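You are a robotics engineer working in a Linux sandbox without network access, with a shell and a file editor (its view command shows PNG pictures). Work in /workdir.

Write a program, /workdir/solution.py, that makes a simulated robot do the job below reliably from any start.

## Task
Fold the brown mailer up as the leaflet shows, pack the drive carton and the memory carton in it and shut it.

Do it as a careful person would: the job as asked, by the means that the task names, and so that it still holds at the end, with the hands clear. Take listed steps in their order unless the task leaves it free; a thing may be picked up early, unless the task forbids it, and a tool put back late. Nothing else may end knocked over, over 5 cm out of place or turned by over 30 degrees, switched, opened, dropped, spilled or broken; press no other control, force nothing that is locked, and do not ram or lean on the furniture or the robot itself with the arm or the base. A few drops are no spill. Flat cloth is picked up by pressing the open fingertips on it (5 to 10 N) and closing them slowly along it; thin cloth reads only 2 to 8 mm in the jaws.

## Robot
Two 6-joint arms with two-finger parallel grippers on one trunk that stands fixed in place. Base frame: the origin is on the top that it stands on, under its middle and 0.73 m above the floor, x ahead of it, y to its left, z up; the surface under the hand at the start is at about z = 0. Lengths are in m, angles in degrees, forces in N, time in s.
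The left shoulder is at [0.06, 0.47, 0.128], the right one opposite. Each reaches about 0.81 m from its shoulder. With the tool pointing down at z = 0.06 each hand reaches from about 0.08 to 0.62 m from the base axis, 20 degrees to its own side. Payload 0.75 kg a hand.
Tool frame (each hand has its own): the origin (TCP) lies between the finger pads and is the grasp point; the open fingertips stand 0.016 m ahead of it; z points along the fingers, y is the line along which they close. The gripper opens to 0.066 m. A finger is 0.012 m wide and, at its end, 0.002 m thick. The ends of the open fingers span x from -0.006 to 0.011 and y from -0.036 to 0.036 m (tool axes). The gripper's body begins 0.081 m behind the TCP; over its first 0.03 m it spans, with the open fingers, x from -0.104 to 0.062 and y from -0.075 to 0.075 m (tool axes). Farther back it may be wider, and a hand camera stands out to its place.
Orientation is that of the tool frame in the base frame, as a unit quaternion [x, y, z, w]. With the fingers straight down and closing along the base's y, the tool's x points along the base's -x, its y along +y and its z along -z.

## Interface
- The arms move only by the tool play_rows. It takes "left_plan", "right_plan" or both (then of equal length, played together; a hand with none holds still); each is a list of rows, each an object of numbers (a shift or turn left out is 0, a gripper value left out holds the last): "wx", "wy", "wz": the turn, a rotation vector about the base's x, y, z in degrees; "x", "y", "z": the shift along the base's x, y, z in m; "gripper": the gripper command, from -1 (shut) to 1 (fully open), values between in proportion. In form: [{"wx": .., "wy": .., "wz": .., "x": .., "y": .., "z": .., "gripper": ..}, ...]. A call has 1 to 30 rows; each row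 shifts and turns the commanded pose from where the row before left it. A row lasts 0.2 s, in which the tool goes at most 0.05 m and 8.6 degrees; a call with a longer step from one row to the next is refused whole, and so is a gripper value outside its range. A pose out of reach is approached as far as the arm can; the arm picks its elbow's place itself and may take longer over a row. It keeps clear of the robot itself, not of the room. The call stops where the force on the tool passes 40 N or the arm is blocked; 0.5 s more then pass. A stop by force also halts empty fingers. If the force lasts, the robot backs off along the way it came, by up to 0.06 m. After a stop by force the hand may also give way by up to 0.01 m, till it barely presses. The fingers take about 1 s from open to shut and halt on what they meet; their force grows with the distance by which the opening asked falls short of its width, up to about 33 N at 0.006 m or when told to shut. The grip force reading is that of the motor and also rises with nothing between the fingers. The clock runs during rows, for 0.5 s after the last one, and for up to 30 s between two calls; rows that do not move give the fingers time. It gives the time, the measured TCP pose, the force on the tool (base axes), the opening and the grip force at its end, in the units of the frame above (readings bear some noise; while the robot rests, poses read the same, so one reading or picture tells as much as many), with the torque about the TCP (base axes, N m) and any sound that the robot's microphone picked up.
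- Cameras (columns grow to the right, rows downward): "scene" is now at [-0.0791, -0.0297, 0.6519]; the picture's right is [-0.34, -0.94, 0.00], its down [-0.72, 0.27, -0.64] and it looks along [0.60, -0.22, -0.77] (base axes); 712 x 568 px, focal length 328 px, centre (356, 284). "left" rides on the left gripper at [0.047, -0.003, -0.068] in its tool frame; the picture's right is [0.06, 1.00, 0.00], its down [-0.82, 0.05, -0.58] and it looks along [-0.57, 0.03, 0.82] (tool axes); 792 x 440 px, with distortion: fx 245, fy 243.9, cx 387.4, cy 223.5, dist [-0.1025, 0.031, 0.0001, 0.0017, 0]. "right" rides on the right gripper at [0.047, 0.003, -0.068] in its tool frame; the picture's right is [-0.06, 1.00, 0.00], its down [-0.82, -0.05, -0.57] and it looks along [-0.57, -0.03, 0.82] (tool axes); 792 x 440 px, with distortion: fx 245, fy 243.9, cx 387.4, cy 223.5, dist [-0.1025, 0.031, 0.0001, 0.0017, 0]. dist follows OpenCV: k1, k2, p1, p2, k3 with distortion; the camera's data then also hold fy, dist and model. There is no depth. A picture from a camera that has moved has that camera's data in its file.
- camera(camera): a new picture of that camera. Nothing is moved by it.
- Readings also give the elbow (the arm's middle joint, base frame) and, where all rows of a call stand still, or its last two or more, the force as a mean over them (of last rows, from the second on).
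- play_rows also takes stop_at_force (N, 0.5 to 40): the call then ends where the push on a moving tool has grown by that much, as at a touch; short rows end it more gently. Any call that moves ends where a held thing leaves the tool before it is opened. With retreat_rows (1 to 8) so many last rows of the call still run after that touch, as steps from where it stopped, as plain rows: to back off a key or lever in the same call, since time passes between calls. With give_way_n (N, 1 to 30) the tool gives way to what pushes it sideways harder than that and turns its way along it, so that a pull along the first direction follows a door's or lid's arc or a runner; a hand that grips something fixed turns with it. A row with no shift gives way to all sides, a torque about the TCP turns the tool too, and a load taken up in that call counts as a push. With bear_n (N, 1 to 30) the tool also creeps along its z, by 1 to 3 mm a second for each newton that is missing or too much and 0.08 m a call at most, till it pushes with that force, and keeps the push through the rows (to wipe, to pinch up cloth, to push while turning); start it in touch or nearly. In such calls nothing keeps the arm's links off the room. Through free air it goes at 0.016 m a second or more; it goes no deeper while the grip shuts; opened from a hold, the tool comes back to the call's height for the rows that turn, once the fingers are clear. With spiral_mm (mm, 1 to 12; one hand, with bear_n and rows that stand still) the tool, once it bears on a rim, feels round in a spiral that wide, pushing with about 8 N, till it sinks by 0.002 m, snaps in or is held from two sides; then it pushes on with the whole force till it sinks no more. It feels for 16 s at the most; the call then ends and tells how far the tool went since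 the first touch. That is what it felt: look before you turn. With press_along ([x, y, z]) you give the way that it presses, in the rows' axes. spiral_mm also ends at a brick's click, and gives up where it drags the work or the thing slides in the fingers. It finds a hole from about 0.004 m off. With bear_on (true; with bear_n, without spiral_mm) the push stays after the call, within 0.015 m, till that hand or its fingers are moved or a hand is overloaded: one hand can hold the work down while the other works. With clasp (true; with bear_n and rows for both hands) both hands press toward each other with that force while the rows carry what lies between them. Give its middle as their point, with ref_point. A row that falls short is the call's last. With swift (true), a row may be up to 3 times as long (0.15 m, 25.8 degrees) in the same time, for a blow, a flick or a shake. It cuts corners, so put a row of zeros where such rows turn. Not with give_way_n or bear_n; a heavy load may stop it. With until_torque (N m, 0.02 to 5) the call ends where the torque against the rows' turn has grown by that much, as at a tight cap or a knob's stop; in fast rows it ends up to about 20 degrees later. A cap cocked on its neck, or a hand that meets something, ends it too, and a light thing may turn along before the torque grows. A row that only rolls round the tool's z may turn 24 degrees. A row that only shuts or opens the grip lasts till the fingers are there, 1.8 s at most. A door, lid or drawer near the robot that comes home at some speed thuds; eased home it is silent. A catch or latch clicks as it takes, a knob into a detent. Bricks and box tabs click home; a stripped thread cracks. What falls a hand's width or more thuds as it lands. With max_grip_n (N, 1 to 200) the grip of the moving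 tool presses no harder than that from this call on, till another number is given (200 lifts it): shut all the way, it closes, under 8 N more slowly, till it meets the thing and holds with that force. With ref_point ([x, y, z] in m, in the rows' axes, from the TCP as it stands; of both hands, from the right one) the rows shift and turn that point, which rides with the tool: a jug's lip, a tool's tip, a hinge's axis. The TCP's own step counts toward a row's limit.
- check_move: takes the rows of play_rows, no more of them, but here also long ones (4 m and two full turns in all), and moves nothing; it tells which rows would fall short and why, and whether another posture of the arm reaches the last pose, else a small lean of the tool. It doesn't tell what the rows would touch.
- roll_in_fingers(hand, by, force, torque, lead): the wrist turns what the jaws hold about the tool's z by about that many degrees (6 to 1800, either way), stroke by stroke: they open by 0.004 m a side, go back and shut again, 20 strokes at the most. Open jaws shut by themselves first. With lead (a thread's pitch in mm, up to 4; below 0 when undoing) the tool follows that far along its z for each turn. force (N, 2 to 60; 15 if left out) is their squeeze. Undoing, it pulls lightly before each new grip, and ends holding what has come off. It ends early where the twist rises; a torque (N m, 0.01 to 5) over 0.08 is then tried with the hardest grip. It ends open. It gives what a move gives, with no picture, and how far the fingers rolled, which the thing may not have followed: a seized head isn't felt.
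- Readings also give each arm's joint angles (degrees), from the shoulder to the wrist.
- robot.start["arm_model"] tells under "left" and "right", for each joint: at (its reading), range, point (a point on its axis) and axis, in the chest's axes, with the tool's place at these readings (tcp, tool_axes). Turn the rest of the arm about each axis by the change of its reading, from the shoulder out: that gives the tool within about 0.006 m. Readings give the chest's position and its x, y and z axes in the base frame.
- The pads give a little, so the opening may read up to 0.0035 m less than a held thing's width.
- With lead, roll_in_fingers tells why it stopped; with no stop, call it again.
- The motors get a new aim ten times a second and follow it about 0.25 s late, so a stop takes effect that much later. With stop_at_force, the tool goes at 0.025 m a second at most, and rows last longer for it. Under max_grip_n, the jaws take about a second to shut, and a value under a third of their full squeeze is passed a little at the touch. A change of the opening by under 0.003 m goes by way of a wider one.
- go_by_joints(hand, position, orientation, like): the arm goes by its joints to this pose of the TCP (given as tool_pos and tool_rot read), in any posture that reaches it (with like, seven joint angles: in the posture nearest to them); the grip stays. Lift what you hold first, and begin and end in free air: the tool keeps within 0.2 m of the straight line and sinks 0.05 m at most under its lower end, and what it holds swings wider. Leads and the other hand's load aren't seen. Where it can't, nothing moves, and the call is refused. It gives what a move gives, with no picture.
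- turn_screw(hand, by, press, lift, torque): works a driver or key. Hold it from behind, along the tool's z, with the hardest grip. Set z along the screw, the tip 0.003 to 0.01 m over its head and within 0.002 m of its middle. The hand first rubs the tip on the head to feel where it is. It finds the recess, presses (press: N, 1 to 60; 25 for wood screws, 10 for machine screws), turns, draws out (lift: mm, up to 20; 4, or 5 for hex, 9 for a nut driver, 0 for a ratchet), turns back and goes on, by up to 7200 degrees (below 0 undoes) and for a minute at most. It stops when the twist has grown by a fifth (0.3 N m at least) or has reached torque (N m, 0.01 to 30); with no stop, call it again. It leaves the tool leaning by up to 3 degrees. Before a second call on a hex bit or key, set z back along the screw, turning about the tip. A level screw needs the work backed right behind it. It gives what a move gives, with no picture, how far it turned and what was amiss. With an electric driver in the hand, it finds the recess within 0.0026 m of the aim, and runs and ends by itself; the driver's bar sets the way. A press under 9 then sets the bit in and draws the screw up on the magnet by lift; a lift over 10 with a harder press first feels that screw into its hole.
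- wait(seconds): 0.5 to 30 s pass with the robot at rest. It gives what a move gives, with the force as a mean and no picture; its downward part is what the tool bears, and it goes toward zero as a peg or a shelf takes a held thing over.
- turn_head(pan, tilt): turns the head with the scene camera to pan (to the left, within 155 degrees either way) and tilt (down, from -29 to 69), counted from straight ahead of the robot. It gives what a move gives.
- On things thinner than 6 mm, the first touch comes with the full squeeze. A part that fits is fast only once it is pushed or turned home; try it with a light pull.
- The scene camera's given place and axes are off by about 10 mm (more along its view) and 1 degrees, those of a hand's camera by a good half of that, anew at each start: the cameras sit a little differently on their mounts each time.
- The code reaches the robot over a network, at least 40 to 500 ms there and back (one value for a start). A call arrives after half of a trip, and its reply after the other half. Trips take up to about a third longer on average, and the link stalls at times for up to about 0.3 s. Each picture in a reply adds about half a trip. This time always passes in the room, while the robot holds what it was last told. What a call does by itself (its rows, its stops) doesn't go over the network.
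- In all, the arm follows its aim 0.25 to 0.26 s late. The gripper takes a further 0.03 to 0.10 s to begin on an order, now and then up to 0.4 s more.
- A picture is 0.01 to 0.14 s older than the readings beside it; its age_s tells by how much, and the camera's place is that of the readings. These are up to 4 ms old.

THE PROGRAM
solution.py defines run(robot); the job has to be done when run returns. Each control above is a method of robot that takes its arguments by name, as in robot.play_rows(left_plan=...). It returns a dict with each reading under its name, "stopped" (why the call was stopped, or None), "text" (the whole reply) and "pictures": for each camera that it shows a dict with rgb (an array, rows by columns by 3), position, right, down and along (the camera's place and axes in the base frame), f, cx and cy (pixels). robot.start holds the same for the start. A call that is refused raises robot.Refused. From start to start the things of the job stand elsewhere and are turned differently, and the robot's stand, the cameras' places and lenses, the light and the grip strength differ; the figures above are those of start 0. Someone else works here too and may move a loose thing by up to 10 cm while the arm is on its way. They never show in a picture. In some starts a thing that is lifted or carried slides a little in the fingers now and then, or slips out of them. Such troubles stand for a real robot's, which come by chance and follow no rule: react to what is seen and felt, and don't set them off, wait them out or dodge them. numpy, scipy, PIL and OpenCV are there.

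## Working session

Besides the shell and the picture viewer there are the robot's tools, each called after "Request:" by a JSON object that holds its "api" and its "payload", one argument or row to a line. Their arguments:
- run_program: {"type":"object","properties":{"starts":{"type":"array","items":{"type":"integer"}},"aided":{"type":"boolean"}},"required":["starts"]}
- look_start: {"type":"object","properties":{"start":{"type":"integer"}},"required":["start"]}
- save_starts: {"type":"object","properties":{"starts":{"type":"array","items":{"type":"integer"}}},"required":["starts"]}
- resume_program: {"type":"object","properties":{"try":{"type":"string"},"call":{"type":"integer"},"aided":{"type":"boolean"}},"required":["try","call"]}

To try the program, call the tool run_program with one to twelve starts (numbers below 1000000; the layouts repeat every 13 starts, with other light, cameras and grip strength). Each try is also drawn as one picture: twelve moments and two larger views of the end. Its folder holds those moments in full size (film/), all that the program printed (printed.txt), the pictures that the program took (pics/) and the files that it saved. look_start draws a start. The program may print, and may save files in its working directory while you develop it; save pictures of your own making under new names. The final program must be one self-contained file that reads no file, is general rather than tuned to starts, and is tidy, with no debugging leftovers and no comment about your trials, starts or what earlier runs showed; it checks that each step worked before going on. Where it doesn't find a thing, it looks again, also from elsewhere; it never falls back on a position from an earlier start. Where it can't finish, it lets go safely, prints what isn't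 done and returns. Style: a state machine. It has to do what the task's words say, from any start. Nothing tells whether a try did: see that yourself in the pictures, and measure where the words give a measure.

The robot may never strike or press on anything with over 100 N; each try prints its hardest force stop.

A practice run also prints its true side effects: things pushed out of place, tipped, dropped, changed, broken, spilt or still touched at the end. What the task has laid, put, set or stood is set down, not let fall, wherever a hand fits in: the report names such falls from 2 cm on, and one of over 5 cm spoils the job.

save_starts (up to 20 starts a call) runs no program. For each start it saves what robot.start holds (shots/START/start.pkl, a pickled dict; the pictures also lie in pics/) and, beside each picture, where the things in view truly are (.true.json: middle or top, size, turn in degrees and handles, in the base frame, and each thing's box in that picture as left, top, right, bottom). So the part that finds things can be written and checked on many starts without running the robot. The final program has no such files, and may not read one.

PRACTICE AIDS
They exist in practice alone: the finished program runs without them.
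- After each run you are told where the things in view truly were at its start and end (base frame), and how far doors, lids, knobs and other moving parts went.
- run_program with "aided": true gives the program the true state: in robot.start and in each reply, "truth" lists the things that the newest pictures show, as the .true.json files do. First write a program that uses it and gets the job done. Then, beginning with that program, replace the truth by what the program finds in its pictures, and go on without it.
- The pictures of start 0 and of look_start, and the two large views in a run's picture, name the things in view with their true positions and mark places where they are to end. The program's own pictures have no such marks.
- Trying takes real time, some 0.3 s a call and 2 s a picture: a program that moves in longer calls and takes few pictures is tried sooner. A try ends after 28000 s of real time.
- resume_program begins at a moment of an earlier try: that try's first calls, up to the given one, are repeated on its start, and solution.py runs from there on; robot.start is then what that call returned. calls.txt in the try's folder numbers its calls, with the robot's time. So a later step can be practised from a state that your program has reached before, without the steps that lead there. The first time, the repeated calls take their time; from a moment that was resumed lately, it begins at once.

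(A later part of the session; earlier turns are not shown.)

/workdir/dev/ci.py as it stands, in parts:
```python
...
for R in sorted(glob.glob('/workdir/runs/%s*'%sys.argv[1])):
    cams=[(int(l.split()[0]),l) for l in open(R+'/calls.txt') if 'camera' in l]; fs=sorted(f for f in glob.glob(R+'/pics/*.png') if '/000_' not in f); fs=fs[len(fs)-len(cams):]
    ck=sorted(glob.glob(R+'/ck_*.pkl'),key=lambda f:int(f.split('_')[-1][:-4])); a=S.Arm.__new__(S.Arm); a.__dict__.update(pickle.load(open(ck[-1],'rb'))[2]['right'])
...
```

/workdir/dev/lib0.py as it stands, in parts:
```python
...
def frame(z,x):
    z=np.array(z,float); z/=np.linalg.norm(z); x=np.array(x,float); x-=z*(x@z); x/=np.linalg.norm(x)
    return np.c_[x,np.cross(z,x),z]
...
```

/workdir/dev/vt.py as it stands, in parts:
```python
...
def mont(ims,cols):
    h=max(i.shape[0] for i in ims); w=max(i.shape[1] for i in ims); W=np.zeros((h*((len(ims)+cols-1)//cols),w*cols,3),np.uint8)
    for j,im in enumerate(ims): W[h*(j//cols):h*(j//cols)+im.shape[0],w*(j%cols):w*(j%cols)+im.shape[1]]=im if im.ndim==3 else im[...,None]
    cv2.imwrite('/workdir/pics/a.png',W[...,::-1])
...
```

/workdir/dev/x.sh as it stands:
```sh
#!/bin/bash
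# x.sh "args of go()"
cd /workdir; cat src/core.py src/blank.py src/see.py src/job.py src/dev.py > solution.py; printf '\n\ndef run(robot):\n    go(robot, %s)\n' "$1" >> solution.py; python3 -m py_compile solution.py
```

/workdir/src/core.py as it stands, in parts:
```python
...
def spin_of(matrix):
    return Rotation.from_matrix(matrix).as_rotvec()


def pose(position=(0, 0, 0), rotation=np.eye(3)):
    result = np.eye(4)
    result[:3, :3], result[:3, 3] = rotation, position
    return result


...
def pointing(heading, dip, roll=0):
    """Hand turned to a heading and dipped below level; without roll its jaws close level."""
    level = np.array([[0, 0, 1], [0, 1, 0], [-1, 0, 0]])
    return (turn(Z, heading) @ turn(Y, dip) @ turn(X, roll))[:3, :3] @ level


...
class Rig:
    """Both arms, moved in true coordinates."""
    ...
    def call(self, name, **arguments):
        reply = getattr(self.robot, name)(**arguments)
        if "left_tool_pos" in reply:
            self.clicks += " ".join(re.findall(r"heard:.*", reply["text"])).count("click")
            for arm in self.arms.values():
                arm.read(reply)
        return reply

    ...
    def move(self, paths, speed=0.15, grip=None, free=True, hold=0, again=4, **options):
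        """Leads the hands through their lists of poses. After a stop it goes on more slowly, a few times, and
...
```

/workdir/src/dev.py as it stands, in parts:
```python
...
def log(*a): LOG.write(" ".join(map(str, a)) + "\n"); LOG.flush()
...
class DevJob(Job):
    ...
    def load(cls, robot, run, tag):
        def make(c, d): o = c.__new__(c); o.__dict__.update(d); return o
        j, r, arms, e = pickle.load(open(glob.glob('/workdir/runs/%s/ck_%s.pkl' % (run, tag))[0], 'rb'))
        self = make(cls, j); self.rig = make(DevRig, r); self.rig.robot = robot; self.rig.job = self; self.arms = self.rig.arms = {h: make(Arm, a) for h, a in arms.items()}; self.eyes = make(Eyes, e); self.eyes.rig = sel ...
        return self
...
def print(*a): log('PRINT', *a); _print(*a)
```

```bash
cd /workdir; cat > dev/show.sh <<'E'
#!/bin/bash
# show.sh run state nth count
awk "/== $2/{c++} c>=$3{print; n++} n>$4{exit}" /workdir/runs/$1/log.txt | sed -E 's/  */ /g; s/\[ /[/g' | cut -c1-${W:-200}
E
chmod +x dev/show.sh; dev/show.sh 088_start29 lay_back 1 44; cat dev/hf.py; python3 dev/hf.py 088 2>&1 | tail -12
```

```text
148 == lay_back clock 329
149 mv lay_back+3 L[112 28 106] e[12 5 -2] r[5 -1 -1] F[10 -11 0] o1.9/32
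150 mv lay_back+4 L[57 13 103] e[27 -19 16] r[-4 -7 0] F[7 -3 3] o1.9/32
151 mv lay_back+5 L[77 12 17] e[32 -21 -5] r[-3 -7 3] F[7 -2 -2] o1.9/32
152 look lay_back+6 fit 0.93 (438 33 y4.3 t89 l11 r0) err [-15 4 -10] [6 6 -7] F=78/84 B=81/82 Lid=11/5
153 mv lay_back+8 L[60 39 42] e[35 -25 -3] r[-4 -8 3] F[9 -2 0] o1.9/32
154 mv lay_back+8 L[69 37 44] e[38 -27 -1] r[-4 -8 3] F[11 0 0] o2.1/33
155 mv lay_back+8 L[67 36 45] e[40 -28 0] r[-5 -9 3] F[12 -1 1] o2.2/32
156 mv lay_back+9 L[75 39 15] e[39 -25 -13] r[-3 -8 3] F[-4 0 2] o2.2/32
157 look lay_back+9 fit 1.12 (435 23 y-0.9 t80 l4 r-1) err [-6 0 -6] [2 2 -2] B=78/76 Lid=6/5
157 == raise_side clock 347
158 mv raise_side+9 R[34 -198 -28] e[-1 2 -3] F[6 -1 -3] o0.0
159 mv raise_side+11 R[36 -106 84] e[-1 1 -3] F[-2 -13 9] o0.0
160 mv raise_side+13 R[34 -175 71] e[-1 0 1] F[0 10 -12] o0.0
161 look raise_side+14 fit 1.18 (436 22 y-1.1 t80 l6 r-3) err [-5 -1 -5] [1 1 -1] r.S=41/42
161 == roll_inner clock 357
163 mv roll_inner+6 R[-4 -191 44] e[-1 1 2] F[8 3 0] o49.0
164 mv roll_inner+10 R[-2 -117 75] e[1 3 0] F[6 -12 4] o48.9
165 mv roll_inner+12 L[55 37 56] e[45 -21 -7] r[-3 -9 2] F[16 -2 -5] o2.2/32
166 look roll_inner+12 fit 1.14 (436 25 y-0.8 t91 l1 r-1) err [-7 1 -4] [0 0 -2] F=84/83 B=88/89 r.be=90/90 r.S=90/89 r.top=10/4 r.in=5/3
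167 mv roll_inner+13 R[-3 -73 56] e[2 4 -3] F[7 -17 5] o53.6
168 look roll_inner+14 fit 1.10 (431 28 y-1.4 t91 l1 r-0) err [0 0 -1] [0 0 0] Lid=3/5 r.top=89/67 r.in=9/20
169 !! roll_inner+15 stopped in row 6 (right hand): the held thing left the tool [] [2.4 -1.7 1.3] [3.1 10.2 -1. ]
170 !! roll_inner+15 stopped in row 8 (right hand): the held thing left the tool [] [-1.4 4.4 3.1] [0.6 2.2 0.9]
171 !! roll_inner+15 stopped in row 12 (right hand): the held thing left the tool [] [0. 3.3 3.4] [-0.7 -4. 0.2]
172 !! roll_inner+15 stopped in row 11 (right hand): the held thing left the tool [] [-0.2 2.7 0.8] [-1.7 -5.9 0.9]
173 mv roll_inner+15 R[-7 -81 21] e[5 0 -9] F[-3 -7 1] o37.2
174 look roll_inner+16 fit 1.11 (434 45 y10.5 t89 l2 r-1) err [-5 -1 -4] [0 1 -2] B=87/87 Lid=6/5 r.top=88/82 r.in=44/42
175 !! roll_inner+17 stopped in row 5 (right hand): the held thing left the tool [] [1.4 0.6 1.3] [4.5 9.2 -0.6]
176 !! roll_inner+17 stopped in row 2 (right hand): the held thing left the tool [] [1.2 -3.4 3.1] [-0.1 -0.3 -0.5]
177 !! roll_inner+17 stopped in row 13 (right hand): the held thing left the tool [] [1.7 -0.9 0.3] [-1.2 -3.4 0.2]
178 !! roll_inner+17 stopped in row 12 (right hand): the held thing left the tool [] [1.4 0.8 2. ] [0.5 -3.3 0.2]
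179 !! roll_inner+17 stopped in row 8 (right hand): the held thing left the tool [] [-0.5 1. 0.8] [-0.4 -4.6 0.7]
179 mv roll_inner+17 R[-19 -92 9] e[0 0 0] F[1 -4 1] o29.5
PRINT roll_inner: a hand does not get where it should: stopped in row 8 (right hand): the held thing left the tool; the commanded pose is now the measured one
179 == recover clock 410
180 mv withdraw+5 R[-18 -94 7] e[0 -2 -2] F[-1 -2 -2] o36.6
181 mv withdraw+7 R[97 -90 72] e[-8 6 1] F[-12 -2 0] o35.8
182 mv withdraw+8 R[130 -299 153] e[10 2 1] F[-9 1 1] o35.7
183 look recover+6 fit 0.76 (433 33 y12.7 t83 l13 r-1) err [-17 5 -13] [6 5 -7] F=89/94 B=76/75 Lid=9/4 l.w=6/0 r.be=80/90 r.S=53/91 r.in=47/42
183 == raise_side clock 418
186 mv raise_side+9 R[36 -200 -25] e[1 0 0] F[5 5 -26] o0.0
187 mv raise_side+11 R[41 -112 88] e[4 -5 2] F[-4 -9 14] o0.0
188 mv raise_side+13 R[32 -174 72] e[-3 1 2] F[1 6 -16] o0.0
189 look raise_side+14 fit 0.96 (436 25 y10.6 t85 l18 r-4) err [-12 2 -10] [3 4 -4] F=86/92 r.S=53/43 r.top=52/82
import sys,glob,pickle,numpy as np
src=''.join(open('/workdir/src/%s.py'%n).read() for n in ('core','blank','see','job')); exec(src)
for run in sorted(sum([glob.glob('/workdir/runs/%s*'%a) for a in sys.argv[1:]],[])):
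    out=[]
    for f in sorted(glob.glob(run+'/look_*.pkl')):
        d=pickle.load(open(f,'rb'))
        if not d['holder'] or d['holder'][0]!='front' or 'x' not in d['true'] or 'front' not in d['true']: continue
        T=d['true']; box=d['gauge']@box_of(T); tool=d['holder'][2]; l=np.linalg.inv(box)@tool; y=l[:3,1]*np.sign(l[0,1])
        Fh=90+np.degrees(np.arctan2(y[2],y[0])); g=np.linalg.inv(box@folded('front',T))@tool; p=apply(g,TIP)*1e3
        out.append('%s t%.0f F%.0f h%.0f e%.0f (%.0f %.0f %.0f)'%(d['where'][:4]+d['where'].split('+')[1],T['tilt'],T['front'],Fh,d['shape']['front'],p[0]-59,p[1],np.degrees(np.arctan2(g[1,2],-g[0,2]))))
    print(run[-11:],' | '.join(out[1:2]+out[3:9]))
088_start13 rais17 t0 F84 h90 e89 (5 38 -26) | lay_6 t88 F76 h77 e78 (5 37 -29) | lay_9 t79 F79 h81 e82 (5 38 -29) | lay_9 t82 F78 h78 e79 (6 38 -29) | rais14 t82 F78 h78 e79 (6 38 -29) | roll12 t91 F82 h82 e83 (5 37 -29) | roll14 t91 F82 h82 e83 (5 37 -29)
088_start14 rais17 t0 F84 h90 e90 (13 38 -25) | lay_6 t96 F68 h74 e77 (13 33 -27) | lay_9 t78 F82 h83 e83 (14 34 -26) | lay_9 t79 F80 h80 e80 (13 34 -26) | rais14 t78 F82 h81 e82 (13 33 -23) | roll12 t90 F84 h83 e83 (12 34 -23) | roll14 t90 F85 h83 e84 (13 34 -23)
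088_start15 
088_start17 rais17 t0 F89 h90 e90 (14 44 -28) | lay_6 t73 F92 h91 e91 (14 44 -28) | lay_9 t79 F82 h81 e80 (15 44 -28) | rais14 t79 F83 h81 e81 (15 44 -28) | roll12 t89 F86 h84 e86 (13 44 -28) | roll14 t89 F86 h84 e86 (14 44 -28) | roll16 t90 F85 h83 e84 (14 44 -30)
088_start18 rais17 t0 F84 h89 e89 (8 35 -27) | lay_6 t83 F81 h81 e82 (8 34 -30) | lay_9 t79 F81 h81 e82 (8 34 -30) | lay_9 t82 F78 h78 e79 (8 35 -30) | rais14 t82 F78 h78 e79 (8 35 -30) | roll12 t91 F82 h81 e82 (7 35 -30) | roll14 t91 F82 h81 e82 (8 35 -30)
088_start20 rais17 t0 F88 h90 e90 (14 40 -28) | lay_6 t92 F72 h74 e74 (13 40 -28) | lay_9 t77 F86 h84 e84 (12 40 -29) | lay_9 t82 F80 h77 e77 (12 40 -30) | rais14 t78 F83 h81 e82 (12 41 -20) | roll12 t91 F85 h83 e85 (11 42 -20) | roll14 t91 F85 h83 e85 (11 41 -20)
088_start22 rais17 t0 F89 h90 e90 (17 43 -26) | lay_6 t80 F86 h84 e85 (15 43 -26) | lay_9 t79 F83 h81 e81 (16 43 -26) | rais14 t79 F84 h81 e81 (16 42 -26) | roll12 t90 F84 h82 e83 (16 42 -27) | roll14 t90 F85 h82 e83 (16 42 -27) | roll16 t90 F88 h84 e84 (17 41 -32)
088_start24 rais17 t0 F87 h90 e90 (20 41 -29) | lay_6 t79 F88 h86 e86 (22 40 -32) | lay_9 t79 F84 h81 e81 (21 40 -32) | rais14 t79 F86 h81 e81 (22 40 -32) | roll12 t90 F87 h82 e84 (22 41 -32) | roll14 t90 F87 h83 e84 (21 40 -32) | roll16 t90 F87 h83 e84 (22 40 -34)
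088_start25 rais17 t0 F89 h90 e90 (16 43 -28) | lay_6 t93 F74 h74 e75 (16 43 -28) | lay_9 t80 F82 h81 e83 (15 44 -29) | lay_9 t81 F80 h78 e80 (15 43 -28) | rais14 t81 F80 h79 e80 (16 43 -29) | reco6 t81 F79 h79 e81 (16 43 -29) | rais14 t81 F78 h79 e80 (16 43 -29)
088_start29 rais17 t0 F90 h91 e90 (26 38 -22) | lay_6 t95 F78 h78 e84 (26 37 -22) | lay_9 t82 F79 h79 e81 (27 36 -23) | rais14 t81 F79 h80 e81 (28 37 -23) | roll12 t91 F84 h83 e83 (28 36 -23) | roll14 t91 F84 h82 e82 (27 37 -23) | roll16 t90 F84 h82 e83 (28 34 -34)
```

```bash
cd /workdir; cat > dev/jq.py <<'E'
"""joints at looks: jq.py run regex"""
import sys,glob,pickle,re,numpy as np
np.set_printoptions(precision=0,suppress=True,linewidth=200)
for run in sorted(glob.glob('/workdir/runs/%s*'%sys.argv[1])):
    for f in sorted(glob.glob(run+'/look_*.pkl')):
        d=pickle.load(open(f,'rb'))
        if re.fullmatch(sys.argv[2],d['where']): print(run[-11:],f[-7:-4],d['where'],*[np.degrees(d['joints'][h]) for h in sys.argv[3:]],'off',*[np.degrees(d['offsets'][h]) for h in sys.argv[3:]])
E
python3 dev/jq.py 088 'lay_back\+6' left; python3 dev/jq.py 088 'raise_side\+14' right | awk '!s[$1]++'; python3 -c "
import pickle,numpy as np
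s=pickle.load(open('shots/0/start.pkl','rb')); print(s['arm_model']['left']['range'], s['arm_model']['right']['range'])"; dev/show.sh 088_start29 raise_back 1 40 | grep -E "L\[|look"
```

```text
088_start13 104 lay_back+6 [  73.   13.  130. -122.   55.   71.] off [-0. -0.  0.  0. -0. -3.]
088_start14 156 lay_back+6 [  73.   15.  128. -125.   60.   75.] off [ 0. -0. -0. -1.  0. -3.]
088_start17 104 lay_back+6 [  72.   10.  133. -122.   51.   64.] off [-0. -0. -0.  2.  0. -1.]
088_start18 101 lay_back+6 [  74.   12.  131. -125.   54.   67.] off [-1. -0. -0.  4. -1. -0.]
088_start20 115 lay_back+6 [  73.   12.  131. -121.   54.   67.] off [-1. -0.  1. -1.  1. -0.]
088_start22 095 lay_back+6 [  73.   11.  131. -119.   51.   61.] off [ 0. -0.  0. -0.  0.  1.]
088_start24 119 lay_back+6 [  73.   10.  134. -126.   56.   69.] off [-0. -0. -0.  2. -2. -1.]
088_start25 094 lay_back+6 [  71.   12.  132. -123.   56.   67.] off [ 1.  0.  0. -2.  0.  0.]
088_start29 152 lay_back+6 [  75.   16.  126. -122.   61.   67.] off [ 0. -0.  0.  0.  2. -0.]
088_start13 114 raise_side+14 [ 41.   3. 115.  38.  53. -86.] off [-1. -1.  0.  2. -2.  1.]
088_start14 167 raise_side+14 [ 40.   2. 116.  39.  51. -81.] off [ 0. -0.  0.  0. -1.  0.]
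088_start17 111 raise_side+14 [ 45.   2. 116.  38.  49. -82.] off [-1. -1.  1.  2.  0.  1.]
088_start18 112 raise_side+14 [ 42.   3. 115.  38.  54. -81.] off [-1. -0.  1.  2. -3. -5.]
088_start20 126 raise_side+14 [ 38.   6. 112.  40.  54. -85.] off [ 1.  0. -1. -0. -1. -0.]
088_start22 102 raise_side+14 [ 45.  -1. 121.  39.  45. -79.] off [-1. -0.  0.  2.  1.  1.]
088_start24 126 raise_side+14 [ 41.   4. 115.  42.  52. -87.] off [-0. -0. -0. -2. -0.  3.]
088_start25 106 raise_side+14 [ 38.   7. 111.  42.  50. -88.] off [ 0.  0. -0. -1.  2.  3.]
088_start29 161 raise_side+14 [ 35.   3. 113.  41.  52. -82.] off [ 1.  0. -0. -1.  2. -3.]
[[-175.0, 175.0], [-104.0, 70.0], [0.0, 0.0], [2.0, 178.0], [-175.0, 175.0], [-105.0, 126.0], [-175.0, 175.0]] [[-175.0, 175.0], [-104.0, 70.0], [0.0, 0.0], [2.0, 178.0], [-175.0, 175.0], [-105.0, 126.0], [-175.0, 175.0]]
117 mv raise_back+3 L[173 4 28] e[4 5 1] r[4 0 -2] F[-12 13 0] o2.8/12
118 look raise_back+4 fit 1.12 (360 70 y-0.0 t1 l1 r-0) err [0 1 1] [0 0 0] F=84/89
123 mv raise_back+8 L[31 46 112] e[15 14 -1] r[5 -1 -1] F[17 -7 1] o2.2/10
124 mv raise_back+9 L[58 37 93] e[33 4 -9] r[3 -6 -1] F[8 -5 -6] o2.8/12
125 mv raise_back+10 L[83 36 -16] e[19 4 -30] r[1 -6 -3] F[12 6 -2] o3.2/13
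126 mv raise_back+10 L[81 37 -17] e[19 4 -31] r[1 -6 -3] F[13 6 -2] o3.6/14
127 mv raise_back+10 L[78 38 -17] e[19 5 -31] r[1 -6 -3] F[12 8 -3] o3.6/14
128 mv raise_back+10 L[76 38 -18] e[20 5 -33] r[1 -7 -3] F[13 11 -2] o2.6/32
130 mv raise_back+13 L[73 14 55] e[35 -19 -17] r[-2 -8 2] F[11 -2 -4] o3.2/33
131 mv raise_back+14 L[12 37 -130] e[-3 4 -12] r[-3 -1 -3] F[2 11 10] o1.8/32
132 mv raise_back+15 L[25 39 -92] e[5 6 -2] r[0 0 -4] F[-3 9 14] o1.9/32
133 mv raise_back+16 L[-10 37 28] e[6 4 3] r[3 0 -2] F[14 -11 3] o1.9/32
134 look raise_back+17 fit 1.08 (307 69 y1.0 t0 l0 r0) err [1 1 0] [0 0 0] F=90/90 B=41/42
147 look fold_ears+8 fit 1.16 (302 70 y0.2 t0 l2 r0) err [0 0 2] [0 0 0] B=34/34 r.fe=89/78 r.be=80/78
149 mv lay_back+3 L[112 28 106] e[12 5 -2] r[5 -1 -1] F[10 -11 0] o1.9/32
150 mv lay_back+4 L[57 13 103] e[27 -19 16] r[-4 -7 0] F[7 -3 3] o1.9/32
151 mv lay_back+5 L[77 12 17] e[32 -21 -5] r[-3 -7 3] F[7 -2 -2] o1.9/32
152 look lay_back+6 fit 0.93 (438 33 y4.3 t89 l11 r0) err [-15 4 -10] [6 6 -7] F=78/84 B=81/82 Lid=11/5
153 mv lay_back+8 L[60 39 42] e[35 -25 -3] r[-4 -8 3] F[9 -2 0] o1.9/32
154 mv lay_back+8 L[69 37 44] e[38 -27 -1] r[-4 -8 3] F[11 0 0] o2.1/33
155 mv lay_back+8 L[67 36 45] e[40 -28 0] r[-5 -9 3] F[12 -1 1] o2.2/32
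156 mv lay_back+9 L[75 39 15] e[39 -25 -13] r[-3 -8 3] F[-4 0 2] o2.2/32
157 look lay_back+9 fit 1.12 (435 23 y-0.9 t80 l4 r-1) err [-6 0 -6] [2 2 -2] B=78/76 Lid=6/5
```

```bash
cd /workdir; ls runs/088_start29/film | tr '\n' ' '; grep -E "look (raise_back|lay_back)|PRINT|mv (raise_back\+9|lay_back\+5)" runs/087_start3/log.txt | cut -c1-150 | head -12; python3 - <<'E'
import sys; sys.path.insert(0,'dev')
from vt import *
R='runs/088_start29'
cams=[int(l.split()[0]) for l in open(R+'/calls.txt') if 'camera' in l]; fs=sorted(f for f in glob.glob(R+'/pics/*.png') if '/000_' not in f); fs=fs[len(fs)-len(cams):]
ims=[cv2.resize(cv2.imread(fs[cams.index(n)])[...,::-1],None,fx=1.3,fy=1.3) for n in (118,152)]
mont(ims,2)
E
```

```text
00_0s.png 01_32s.png 02_85s.png 03_114s.png 04_153s.png 05_212s.png 06_249s.png 07_347s.png 08_376s.png 09_419s.png 10_460s.png 11_510s.png 87 look raise_back+4 fit 1.13 (354 57 y2.5 t-0 l0 r-0) err [0 1 0] [0 0 0]
91 mv raise_back+9 L[36 51 95] e[12  2  2] r[ 0 -1  1] F[ 9 -5 -1] o2.1/23
98 look raise_back+17 fit 1.06 (307 61 y1.4 t-0 l0 r-0) err [1 1 0] [0 0 0] B=51/51
116 mv lay_back+5 L[53 37 18] e[ 7 -5  3] r[-2 -1  1] F[10 -3  0] o1.9/23
117 look lay_back+6 fit 1.15 (418 51 y1.2 t91 l0 r0) err [1 0 0] [1 1 0] F=77/76 B=92/91
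121 look lay_back+9 fit 1.15 (418 50 y1.1 t79 l0 r0) err [0 0 1] [0 1 0] F=85/81 B=80/79
164 look lay_back+12 fit 1.16 (397 6 y0.8 t82 l0 r-0) err [ 1  1 -2] [0 1 0]
PRINT pack: the memory carton is not seen
```

View /workdir/pics/a.png

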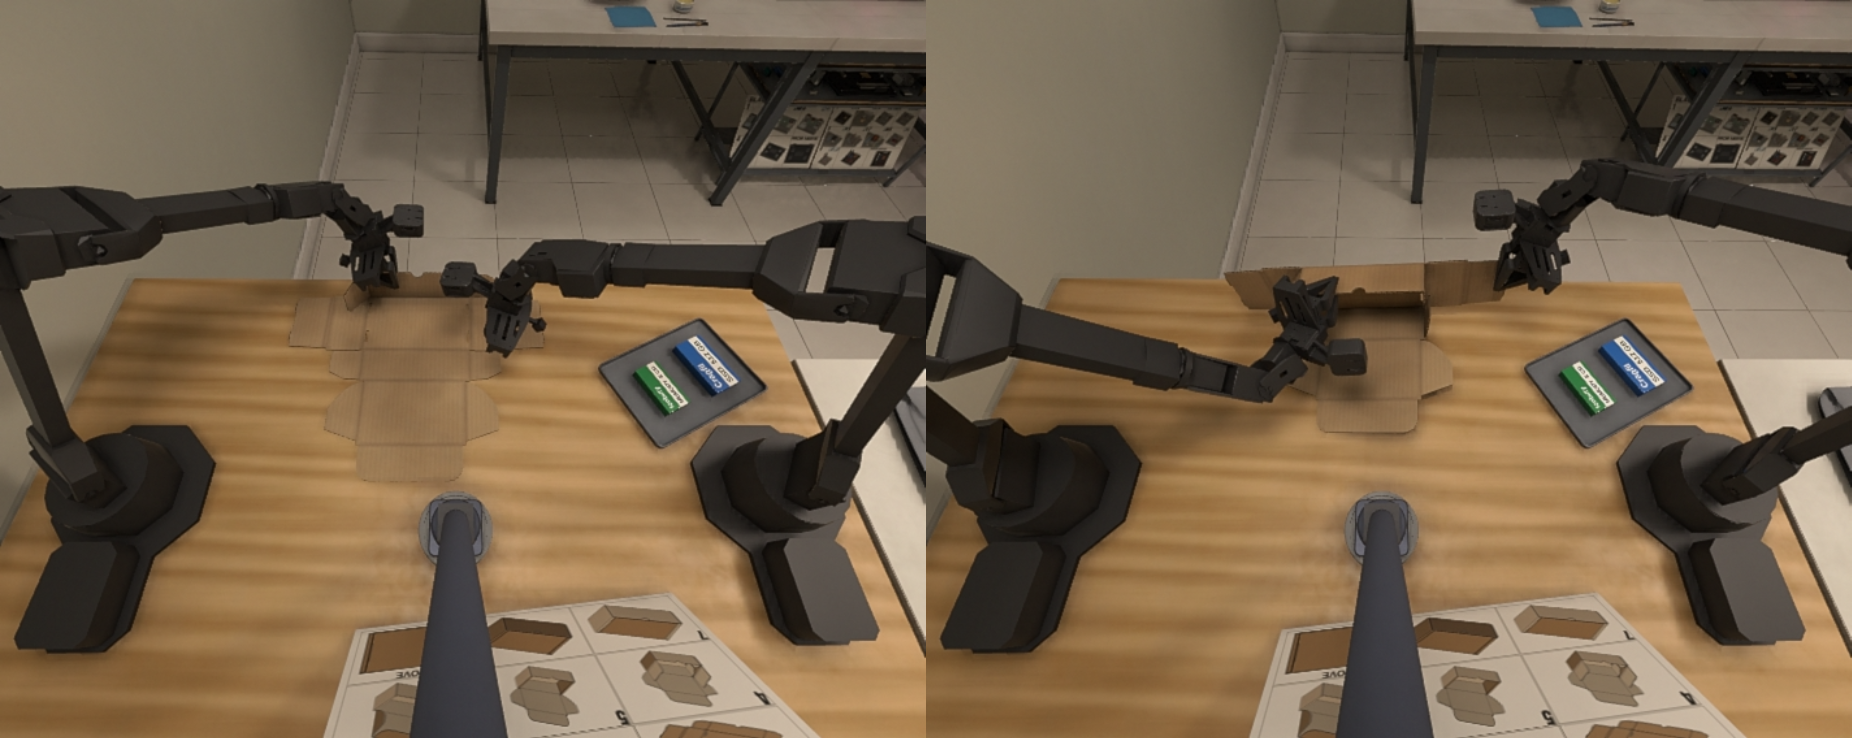

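```bash
cd /workdir; grep -hE '!!' runs/088*/log.txt | grep -v -E "heard|held thing" | sed -E 's/  */ /g' | cut -c1-220 | head -30; python3 - <<'E'
import pickle,glob,numpy as np
np.set_printoptions(precision=1,suppress=True,linewidth=200)
for s in (29,25,22,14):
  print(s)
  for f in sorted(glob.glob(f'runs/088_start{s}/ck_*.pkl'),key=lambda f:int(f.split('_')[-1][:-4])):
    j,r,a,e=pickle.load(open(f,'rb'))
    if s==29 and r.get('n',0)<160 or j.get('state') in('raise_back','raise_side','fold_wings'): print(' ',r.get('n'),j.get('state'),np.degrees(a['left']['lag']),np.degrees(a['right']['lag']))
E
```

```text
253 !! withdraw+7 ['right hand out of reach, approached as far as the arm can: row 13 (row']
52 !! raise_front+14 stopped in row 4 (right hand): the force on the tool passed its limit at 40 N [] [-11.1 13.7 -2.6] [2.9 0.3 5.5]
81 !! align+22 stopped in row 3 (left hand): the force on the tool passed its limit at 40 N [] [ 8.3 -10.8 -0.9] [ 1.5 -2.9 -0.3]
92 !! withdraw+5 ['left hand out of reach, approached as far as the arm can: row 1 (row 1']
352 !! take_wall+4 stopped in row 5 (right hand): the force on the tool passed its limit at 47 N [] [-1.6 1.8 -1.7] [-9.1 -9.1 -1.1]
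353 !! take_wall+4 stopped in row 6 (right hand): the force on the tool passed its limit at 45 N [] [-3.2 2.7 -3.1] [-5.7 -6. -2.4]
354 !! take_wall+4 stopped in row 8 (right hand): the force on the tool passed its limit at 40 N [] [-1.8 1.1 -0.9] [-1.4 -1.6 2. ]
365 !! take_wall+4 stopped in row 5 (right hand): the force on the tool passed its limit at 44 N [] [-2.6 2.1 -1.8] [-8.4 -8.3 -1.5]
366 !! take_wall+4 stopped in row 6 (right hand): the force on the tool passed its limit at 42 N [] [-1.7 1.8 -0.7] [-3.3 -2.1 -0.7]
367 !! take_wall+4 stopped in row 8 (right hand): the force on the tool passed its limit at 43 N [] [-1.7 1.9 -2.2] [-2.4 -2.9 -0.6]
377 !! take_wall+4 stopped in row 5 (right hand): the force on the tool passed its limit at 44 N [] [ 0.2 -0.7 0. ] [-6.6 -5.6 -0.1]
378 !! take_wall+4 stopped in row 6 (right hand): the force on the tool passed its limit at 48 N [] [ 1.2 -0.1 1.7] [-2.8 -3.8 0.5]
379 !! take_wall+4 stopped in row 8 (right hand): the force on the tool passed its limit at 44 N [] [-2.5 0.9 -1.3] [-1.9 -2.4 2.3]
390 !! take_wall+4 stopped in row 5 (right hand): the force on the tool passed its limit at 45 N [] [-1.6 0.6 -2.1] [-5. -4. 0.3]
391 !! take_wall+4 stopped in row 6 (right hand): the force on the tool passed its limit at 44 N [] [-6.1 3.8 -7.3] [-1.6 -3. -0.3]
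392 !! take_wall+4 stopped in row 8 (right hand): the force on the tool passed its limit at 47 N [] [-1.3 0.5 -1.2] [-2.1 -1.4 0.1]
403 !! take_wall+4 stopped in row 5 (right hand): the force on the tool passed its limit at 45 N [] [-1.8 1. -1.1] [-7.4 -8.4 -1.2]
404 !! take_wall+4 stopped in row 6 (right hand): the force on the tool passed its limit at 44 N [] [ 1.7 -1. 1.3] [-3.4 -2.8 -1.7]
405 !! take_wall+4 stopped in row 8 (right hand): the force on the tool passed its limit at 45 N [] [-1.7 -0.2 -1.5] [-2.7 -3.7 1.9]
83 !! align+22 stopped in row 3 (right hand): the force on the tool passed its limit at 40 N [] [ 7.4 -5.1 1.3] [ 8.6 10.8 2.9]
53 !! raise_front+14 stopped in row 6 (right hand): the force on the tool passed its limit at 40 N [] [-3.7 8.3 -3.7] [1.9 1.8 1.9]
305 !! take_wall+4 stopped in row 7 (right hand): the force on the tool passed its limit at 51 N [] [-2.4 1.9 -1.3] [-5.9 -5.5 1.5]
306 !! take_wall+4 stopped in row 6 (right hand): the force on the tool passed its limit at 49 N [] [-2.7 1.3 -2.3] [-3. -5.5 -0.1]
307 !! take_wall+4 stopped in row 8 (right hand): the force on the tool passed its limit at 42 N [] [-2.2 1.1 -1.7] [-3.2 -5.6 1.8]
318 !! take_wall+4 stopped in row 7 (right hand): the force on the tool passed its limit at 51 N [] [-1.9 1.7 -2. ] [-4. -4.4 0.4]
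319 !! take_wall+4 stopped in row 6 (right hand): the force on the tool passed its limit at 51 N [] [-1.1 0.7 -1.2] [-2. -6.3 0. ]
320 !! take_wall+4 stopped in row 8 (right hand): the force on the tool passed its limit at 43 N [] [-2.4 1. -1.4] [-3.1 -5.9 0.6]
335 !! take_wall+4 stopped in row 7 (right hand): the force on the tool passed its limit at 49 N [] [-2.6 1.4 -1.6] [-2.6 -0.1 -3.2]
336 !! take_wall+4 stopped in row 6 (right hand): the force on the tool passed its limit at 48 N [] [-4.4 3.5 -5.8] [-2.2 -7.3 1.1]
337 !! take_wall+4 stopped in row 8 (right hand): the force on the tool passed its limit at 42 N [] [-1.7 0.4 -1. ] [-3.3 -6.3 0.5]
29
  None survey [0. 0. 0. 0. 0. 0.] [0. 0. 0. 0. 0. 0.]
  22 align [-0.8 -0.8 -1.3  5.5  2.6 -6.2] [-0.6  0.3  0.1  2.   0.2 -2.1]
  30 lift_ear [-0.8 -0.6 -0.3  2.2  1.7 -2.8] [-0.3  1.1  0.3  0.8 -0.2 -0.8]
  41 raise_front [-0.8 -0.5  0.4  1.3  1.4 -0.9] [ 0.4  0.5  0.9 -0.7 -1.3  0.7]
  57 grip_front [ 0.  -1.   0.1  0.3  0.3 -0.5] [ 0.2  1.2  0.5 -0.4 -0.6  0.7]
  66 recover [-0.8  0.1 -1.2  0.7  3.6 -0.5] [ 0.2  1.2  0.5 -0.4 -0.6  0.7]
  72 align [-0.6 -0.5  2.3  3.2 -4.9 -1.7] [-0.   0.4 -0.2  0.3  0.  -0.3]
  80 grip_front [ 0.6 -1.7  2.5 -2.6 -4.7  4.1] [-0.1  0.3  0.5  0.  -0.1 -0.2]
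  89 recover [ 0.3  0.6  0.1  0.6 -0.2 -0.1] [-0.1  0.3  0.5  0.  -0.1 -0.2]
  95 align [-0.3 -0.7  2.9  3.1 -4.9 -0.4] [-0.1  0.8 -0.  -0.1 -0.1  0.1]
  104 grip_front [ 0.9 -1.6  2.9 -1.4 -4.8  4.6] [ 0.2 -0.2  0.6 -0.5 -0.6  0.6]
  116 raise_back [-0.1 -0.9  3.   5.2 -4.6 -1.8] [ 0.2 -0.2  0.6 -0.5 -0.6  0.6]
  134 fold_ears [-0.1 -0.9  3.   5.2 -4.6 -1.8] [ 0.4  1.3 -0.9  0.8  2.3 -1.3]
  148 lay_back [-0.1 -0.9  3.   5.2 -4.6 -1.8] [-0.3  0.5 -0.5  0.8  0.5 -0.8]
  157 raise_side [-0.1 -0.9  3.   5.2 -4.6 -1.8] [-0.3  0.5 -0.5  0.8  0.5 -0.8]
  183 raise_side [-0.1 -0.9  3.   5.2 -4.6 -1.8] [-0.1  1.2 -0.4  0.1 -0.1 -0.1]
25
  64 raise_back [ 0.1 -0.1  0.7  1.  -0.2 -0.6] [ 0.   1.3  0.4  0.1 -0.2 -0.1]
  102 raise_side [ 0.1 -0.1  0.7  1.  -0.2 -0.6] [-0.3  0.6 -0.3  0.6  0.4 -0.7]
  114 raise_side [ 0.1 -0.1  0.7  1.  -0.2 -0.6] [-0.2  0.4  0.1  0.6 -0.4 -0.9]
  163 raise_side [ 0.4  0.   0.1 -0.9  0.6  1.8] [ 0.1  1.4 -0.3  0.7 -0.  -0.4]
22
  61 raise_back [-1.1 -1.  -0.2  2.4  2.5 -3. ] [ 0.1  1.   0.7  0.1 -0.7 -0.2]
  98 raise_side [-1.1 -1.  -0.2  2.4  2.5 -3. ] [-0.6  0.7 -0.1  1.   0.7 -1.1]
  152 raise_side [ 0.2  0.5  0.1 -0.5  0.7  2.3] [ 0.2  0.9 -0.5  0.2 -0.2 -0.3]
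  254 fold_wings [ 0.2  0.9 -1.7  0.6  0.7  1.1] [-0.2  0.8 -0.6  0.2  0.8  0.7]
14
  120 raise_back [-0.9 -0.6  2.4  4.7 -2.6 -3.1] [ 0.5  0.2 -0.7 -0.4  0.7  0.7]
  163 raise_side [-0.9 -0.6  2.4  4.7 -2.6 -3.1] [-0.3  0.4 -0.5  0.7  0.6 -0.4]
  208 raise_side [ 0.4  0.2  0.2 -1.   0.3  2.6] [ 0.3  1.  -0.4  0.7  0.2 -0. ]
  296 fold_wings [ 0.5  0.8 -0.5 -1.2  1.7  2.3] [ 0.2  1.4 -1.6  0.1  1.7  1. ]
```

```bash
cd /workdir; grep -rh "out of reach" runs/*/log.txt runs/*/printed.txt 2>/dev/null | awk '{print length($0), $0}' | sort -rn | head -5 | cut -c1-700; grep -n "reach" dev/job_087.py dev/*.py src/stage*.py | head -20; grep -B3 -A6 "withdraw+5" runs/088_start29/log.txt | head -24 | cut -c1-170; python3 -c "
import pickle
s=pickle.load(open('shots/0/start.pkl','rb')); print([k for k in s]); print(s['text'][:1500] if 'text' in s else '')"
```

```text
320 335 !! stopped in row 4 (left hand): the force on the tool passed its limit at 40 N (the readings are from after the stop); the commanded pose is now the measured one ['right hand out of reach, approached as far as the arm can: row 3 (row 3: joint 5 at its end (1 is at the shoulder); short by 0.009 m and 0.0 degrees)']
208 214 !! withdraw+7 stopped in row 3 (right hand): the force on the tool passed its limit at 40 N  ['right hand out of reach, approached as far as the arm can: row 2 (row '] [ 0.6 -7.7 -0.3] [ -5.8 -11.2   2.9]
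205 223 !! withdraw+7 stopped in row 2 (right hand): the force on the tool passed its limit at 40 N  ['right hand out of reach, approached as far as the arm can: row 1 (row '] [-2.   2.  -2.1] [ 2.6 -3.2  8.6]
205 216 !! withdraw+7 stopped in row 3 (right hand): the force on the tool passed its limit at 40 N  ['right hand out of reach, approached as far as the arm can: row 2 (row '] [-0.6  3.8  1.4] [-3.8 -6.  -1.1]
205 215 !! withdraw+7 stopped in row 3 (right hand): the force on the tool passed its limit at 40 N  ['right hand out of reach, approached as far as the arm can: row 2 (row '] [ 1.5 -6.3 -0.5] [-3.5 -8.3 -0.3]
dev/job_087.py:211:            reach = np.linalg.norm((tip(side, shape, 0)[:3, 3] - self.arms[HAND[side]].points[0])[:2])
dev/job_087.py:212:            return tip(side, shape, 4 - 50 * reach ** 2)        # an arm is the softer the farther it reaches
dev/job_087.py:363:        def behind(angle, reach):
dev/job_087.py:365:            return 37, 98 + reach * cos + 6 * sin, HALF + reach * sin - 6 * cos
dev/job_087.py:369:        self.rig.move({hand: [self.over(side, behind(angle, reach), heading, dip) for angle, reach, heading, dip in (
dev/job_087.py:507:    def on_wing(self, side, wing, lid, back, reach=31):
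dev/job_087.py:509:        grasp = placed((-197, 86.8 + reach, HALF), np.array([[sin, 0, cos], [cos, 0, -sin], [0, 1, 0]]))
dev/dry.py:2:"""dry run of solution.py on a perfect robot: reach, wrist singularity, hand clearance"""
dev/job_087.py:211:            reach = np.linalg.norm((tip(side, shape, 0)[:3, 3] - self.arms[HAND[side]].points[0])[:2])
dev/job_087.py:212:            return tip(side, shape, 4 - 50 * reach ** 2)        # an arm is the softer the farther it reaches
dev/job_087.py:363:        def behind(angle, reach):
dev/job_087.py:365:            return 37, 98 + reach * cos + 6 * sin, HALF + reach * sin - 6 * cos
dev/job_087.py:369:        self.rig.move({hand: [self.over(side, behind(angle, reach), heading, dip) for angle, reach, heading, dip in (
dev/job_087.py:507:    def on_wing(self, side, wing, lid, back, reach=31):
dev/job_087.py:509:        grasp = placed((-197, 86.8 + reach, HALF), np.array([[sin, 0, cos], [cos, 0, -sin], [0, 1, 0]]))
dev/job_088.py:239:            reach = np.linalg.norm((tip(side, shape, 0)[:3, 3] - self.arms[HAND[side]].points[0])[:2])
dev/job_088.py:240:            return tip(side, shape, card[side] - 100 * reach ** 3)      # an arm is the softer the farther it reaches
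dev/job_088.py:397:        def behind(angle, reach):
dev/job_088.py:399:            return 37, 98 + reach * cos + 6 * sin, HALF + reach * sin - 6 * cos
dev/job_088.py:403:        self.rig.move({hand: [self.over(side, behind(angle, reach), heading, dip) for angle, reach, heading, dip in (
66 mv grip_front+7 L[67 35 37] e[ 10 -10  21] F[-6 15 26] o15.0
PRINT grip_front: the front wall is not gripped
66 == recover clock 155
67 !! withdraw+5  ['left hand out of reach, approached as far as the arm can: row 1 (row 1']
67 mv withdraw+5 L[65 32 42] e[  8 -13  26] F[ 0 -2  2] o36.4
68 mv withdraw+7 L[ 68  60 161] e[ 7 -9 -3] F[ 0 -2 -9] o36.4
69 mv withdraw+8 L[ 62 227 201] e[ 6  8 11] F[ 0 -2 -8] o36.4
70 mv withdraw+7 R[ -47 -202  212] e[-1  0  9] F[  0   0 -10] o0.0
71 mv withdraw+8 R[ -42 -343  191] e[-2 -1  1] F[11  7  4] o0.0
72 look recover+15 fit 1.03 (236 48 y10.2 t0 l0 r0) err [1 0 0] [0 0 0] F=36/39 l.fe=52/52
72 == align clock 166
--
89 mv grip_front+7 L[67 40 40] e[10 -5 24] F[ 7 -1 22] o10.3/31
PRINT grip_front: the front wall is not gripped
89 == recover clock 198
90 !! withdraw+5  ['left hand out of reach, approached as far as the arm can: row 1 (row 1']
90 mv withdraw+5 L[64 39 44] e[ 7 -6 28] F[-2  2 -1] o36.0
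91 mv withdraw+7 L[ 66  73 164] e[ 4 -1  0] F[ 0  0 -9] o36.0
92 mv withdraw+8 L[ 71 225 200] e[ 4  5 10] F[ 1 -1 -9] o36.0
93 mv withdraw+7 R[  16 -135  163] e[ 2  2 -1] F[ -2  -2 -10] o0.1
94 mv withdraw+8 R[ -39 -341  196] e[-1  0  6] F[11  7  4] o0.1
95 look recover+15 fit 1.01 (228 47 y12.8 t0 l0 r0) err [0 0 0] [0 0 0] F=38/37 l.fe=52/52
95 == align clock 211
--
['stopped', 'text', 'clock', 'left_tool_pos', 'left_tool_rot', 'left_wrist_force', 'left_ft_torque', 'left_opening', 'left_grasp_force', 'left_joint angles', 'left_elbow', 'right_tool_pos', 'right_tool_rot', 'right_wrist_force', 'right_ft_torque', 'right_opening', 'right_grasp_force', 'right_joint angles', 'right_elbow', 'chest position', 'chest axes', 'head pan, tilt', 'pictures', 'arm_model']
clock: 0.0
left_tool_pos: [0.3535, 0.0287, 0.2054]
left_tool_rot: [0.001, 1.0, 0.007, -0.004]
left_wrist_force: [0.0, -0.3, -0.2]
left_ft_torque: [-0.04, -0.01, 0.0]
left_opening: 0.0659
left_grasp_force: 0.1
left_joint angles: [56.4, 44.0, 0.0, 25.9, 0.0, 110.9, 56.3]
left_elbow: [0.1998, 0.263, 0.303]
right_tool_pos: [0.3324, -0.2546, 0.2813]
right_tool_rot: [-0.001, 1.0, -0.004, -0.004]
right_wrist_force: [-0.1, 0.2, -0.5]
right_ft_torque: [-0.05, 0.01, -0.01]
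right_opening: 0.066
right_grasp_force: 0.1
right_joint angles: [38.4, -1.1, 0.0, 81.2, 0.0, 100.5, 38.3]
right_elbow: [0.0996, -0.4377, 0.4283]
chest position: [0.0001, -0.0001, 0.1281]
chest axes: [[1.0, -0.0002, 0.0], [0.0002, 1.0, 0.0], [0.0, 0.0, 1.0]]
head pan, tilt: [-20.2, 50.4]
```

```bash
cd /workdir; python3 dev/jq.py 088 'roll_inner\+(12|16|18)' right | cut -d' ' -f1-20 | sed 's/off.*//' | awk '{k=$1" "$3; if(!s[k]++) print}' | sed -E 's/  */ /g' | paste - - - | cut -c1-220;  python3 dev/jq.py 088 'roll_inner\+(12|16|18)' left | sed 's/off.*//' | tac | awk '{k=$1" "$3; if(!s[k]++) print}' | tac | sed -E 's/  */ /g' | paste - - - | cut -c1-220; dev/x.sh ""; GAP=.015 python3 dev/dry.py v | grep -E "roll_inner|WARN" | sed -E 's/  */ /g; s/e\[[^]]*\] //g; s/F\[[^]]*\] //g' | cut -c1-150
```

```text
088_start13 120 roll_inner+12 [ 72. 11. 139. -147. 44. 160.] 	088_start13 126 roll_inner+16 [ 80. 27. 112. -94. 54. 132.] 	088_start14 172 roll_inner+12 [ 76. 12. 137. -130. 47. 155.] 
088_start14 176 roll_inner+16 [ 81. 30. 107. -86. 62. 132.] 	088_start17 118 roll_inner+12 [ 77. 11. 137. -141. 42. 158.] 	088_start17 124 roll_inner+16 [ 84. 27. 111. -92. 54. 131.] 
088_start18 119 roll_inner+12 [ 73. 10. 139. -147. 45. 167.] 	088_start18 124 roll_inner+16 [ 82. 26. 113. -95. 55. 140.] 	088_start20 131 roll_inner+12 [ 79. 14. 133. -119. 48. 149.] 
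088_start20 136 roll_inner+16 [ 82. 31. 103. -79. 62. 128.] 	088_start22 107 roll_inner+12 [ 81. 12. 139. -131. 46. 154.] 	088_start22 113 roll_inner+16 [ 84. 28. 110. -86. 58. 132.] 
088_start24 131 roll_inner+12 [ 73. 11. 139. -142. 42. 158.] 	088_start24 135 roll_inner+16 [ 81. 27. 113. -91. 54. 131.] 	088_start25 124 roll_inner+12 [ 67. 12. 137. -148. 38. 161.] 
088_start25 128 roll_inner+16 [ 75. 27. 111. -96. 47. 131.] 	088_start29 166 roll_inner+12 [ 65. 9. 139. -146. 38. 165.] 	088_start29 174 roll_inner+16 [ 74. 26. 113. -94. 51. 139.] 
088_start13 173 roll_inner+12 [ 72. 8. 147. -144. 47. 168.] 	088_start13 177 roll_inner+16 [ 76. 22. 123. -101. 52. 143.] 	088_start14 218 roll_inner+12 [ 75. 8. 148. -139. 49. 168.] 
088_start14 222 roll_inner+16 [ 77. 21. 124. -99. 54. 145.] 	088_start17 170 roll_inner+12 [ 72. 8. 148. -145. 48. 166.] 	088_start17 174 roll_inner+16 [ 78. 22. 123. -100. 53. 142.] 
088_start18 172 roll_inner+12 [ 72. 7. 148. -151. 47. 169.] 	088_start18 177 roll_inner+16 [ 69. 20. 126. -125. 45. 152.] 	088_start20 180 roll_inner+12 [ 75. 8. 146. -139. 47. 164.] 
088_start20 184 roll_inner+16 [ 78. 22. 122. -97. 52. 141.] 	088_start22 165 roll_inner+12 [ 74. 9. 146. -139. 49. 162.] 	088_start22 169 roll_inner+16 [ 78. 22. 122. -99. 54. 140.] 
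088_start24 184 roll_inner+12 [ 74. 7. 147. -142. 49. 165.] 	088_start24 189 roll_inner+16 [ 70. 20. 126. -118. 48. 148.] 	088_start25 174 roll_inner+12 [ 72. 9. 147. -139. 48. 164.] 
088_start25 178 roll_inner+16 [ 76. 21. 122. -97. 53. 140.] 	088_start29 198 roll_inner+12 [ 77. 23. 118. -124. 65. 71.] 	088_start29 202 roll_inner+16 [ 76. 23. 118. -123. 65. 71.] 
1 WARN survey+2 right elbow 497
3 WARN survey+16 left elbow 501 right elbow 501
9 WARN survey+18 left elbow 501 right elbow 501
32 WARN grip_front+5 l.cam/l.fe
33 WARN grip_front+6 l.cam/l.fe
34 WARN grip_front+7 l.cam/l.fe
37 WARN raise_back+7 right body low 10
61 == roll_inner clock 0
62 WARN roll_inner+6 right pitch 12
62 mv roll_inner+6 R[ -2 -192 42] o49.2 [ 58 4 142 -149 28 161]
63 mv roll_inner+10 R[ -2 -121 74] o49.6 [ 69 12 137 -148 40 162]
64 mv roll_inner+12 L[42 45 34] r[0 0 0] o0.0 [ 75 18 133 -123 67 70]
65 mv roll_inner+13 R[ -5 -77 59] o50.8 [ 78 23 121 -114 47 145]
66 WARN roll_inner+15 gap 14 L.d405/R.rail row 4/6
66 mv roll_inner+15 R[-12 -82 30] o36.3 [ 78 27 110 -93 51 131]
67 WARN roll_inner+17 gap 12 L.d405/R.rail row 0/5
67 mv roll_inner+17 R[-18 -89 12] o23.0 [ 77 33 98 -77 61 124]
68 WARN roll_inner+18 gap 14 L.d405/R.rail row 7/8
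68 mv roll_inner+18 R[-18 -95 32] o10.5/0 [ 80 32 101 -77 62 126]
69 WARN seat_tabs+3 gap 14 L.d405/R.rail row 0/5
70 WARN seat_tabs+4 gap 14 L.d405/R.rail row 0/5
71 WARN seat_tabs+6 gap 3 L.d405/R.wrist row 7/11
72 WARN seat_tabs+8 gap 3 L.d405/R.wrist row 0/8
77 WARN hand_over+7 left elbow 523
80 WARN push_ear+14 l.cam/l.w l.rail/l.w
90 == roll_inner clock 0
91 WARN roll_inner+6 left pitch 14
91 mv roll_inner+6 L[ -4 192 42] o49.2 [ 59 -3 154 -147 33 162]
92 mv roll_inner+10 L[ -4 121 68] o49.6 [ 70 8 148 -146 47 165]
93 mv roll_inner+12 R[-15 -95 17] r[0 0 0] o0.0 [ 78 25 112 -76 61 130]
94 mv roll_inner+12 R[-21 -95 14] r[0 0 0] o0.0 [ 78 26 112 -77 60 131]
95 mv roll_inner+13 L[-5 77 59] o50.8 [ 81 17 132 -113 52 149]
96 mv roll_inner+15 L[-12 82 30] o36.3 [ 79 21 122 -94 54 138]
97 mv roll_inner+17 L[-18 89 12] o23.0 [ 78 27 111 -78 62 132]
98 mv roll_inner+18 L[-18 95 32] o10.5/0 [ 81 26 113 -77 63 134]
101 WARN seat_tabs+6 gap 10 L.rail/R.rail row 7/10
105 WARN leave_wall+5 left elbow 502
137 WARN fetch+11 right elbow 527
138 WARN fetch+11 right elbow 523
139 WARN fetch+20 right elbow 502
142 WARN fetch+25 right elbow 524
143 WARN stow+5 right elbow 516
151 WARN fold_wings+4 left elbow 504 right elbow 503
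154 WARN fold_wings+12 gap 9 L.d405/R.d405 row 4/23
155 WARN fold_wings+12 gap 14 L.rail/R.rail row 5/17
157 WARN leave_wing+4 left limit [ 43. 52. 51. 46. 123. -129.]
167 WARN fold_flap+14 right elbow 497
174 WARN shut_lid+7 r.rail/Lid
```

```bash
cd /workdir; cp solution.py dev/sol_keep.py; cat src/core.py > solution.py; cat >> solution.py <<'E'

def run(robot):
    np.set_printoptions(precision=1,suppress=True,linewidth=200)
    rig=Rig(robot); a=rig.arms['left']
    def off(tag,r=None):
        print(tag,'cmd-read',(a.command[:3,3]-a.reading[:3,3])*1e3,np.degrees(spin_of(a.command[:3,:3]@a.reading[:3,:3].T)), '' if r is None else (r['clock'],r['stopped'],[l for l in r['text'].split('\n') if not re.match(r'(left_|right_|chest|clock|head)',l)]))
    def sync(frame):
        r=rig.call('go_by_joints',hand='left',position=frame[:3,3].tolist(),orientation=Rotation.from_matrix(frame[:3,:3]).as_quat().tolist(),like=last['left_joint angles']); a.command=frame; return r
    P=pose((.3,.25,.2),pointing(-40,80)); Q=pose((.3,.2,.15),pointing(-40,80))
    rig.move({'left':Q},free=False); rig.move({'left':P},free=False,hold=2); off('parked')
    last=rig.call('wait',seconds=.5); off('sync',sync(a.command))
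    rig.move({'left':Q},free=False); rig.move({'left':P},free=False,hold=2); off('parked')
    r=rig.call('play_rows',left_plan=[{'wy':8.}]*8+[{'wy':-8.}]*8+[{'x':0.}]*2); off('mid',r)
    rig.move({'left':Q},free=False); rig.move({'left':P},free=False,hold=2); off('parked')
    r=rig.call('play_rows',left_plan=[{'wx':8.}]*9); off('end',r)
    last=r=rig.call('play_rows',left_plan=[{'wx':-8.}]*9+[{'x':0.}]*2); off('back',r)
    off('sync',sync(a.reading))
    rig.move({'left':Q},free=False); rig.move({'left':P},free=False,hold=2); off('parked')
    r=rig.call('play_rows',left_plan=[{'wx':8.}]*9+[{'wx':-8.}]*9+[{'x':0.}]*2); off('mid2',r)
    r=rig.call('play_rows',left_plan=[{'z':.003}]*3,stop_at_force=.5); off('stop',r)
E
```

```text
(no output)
```

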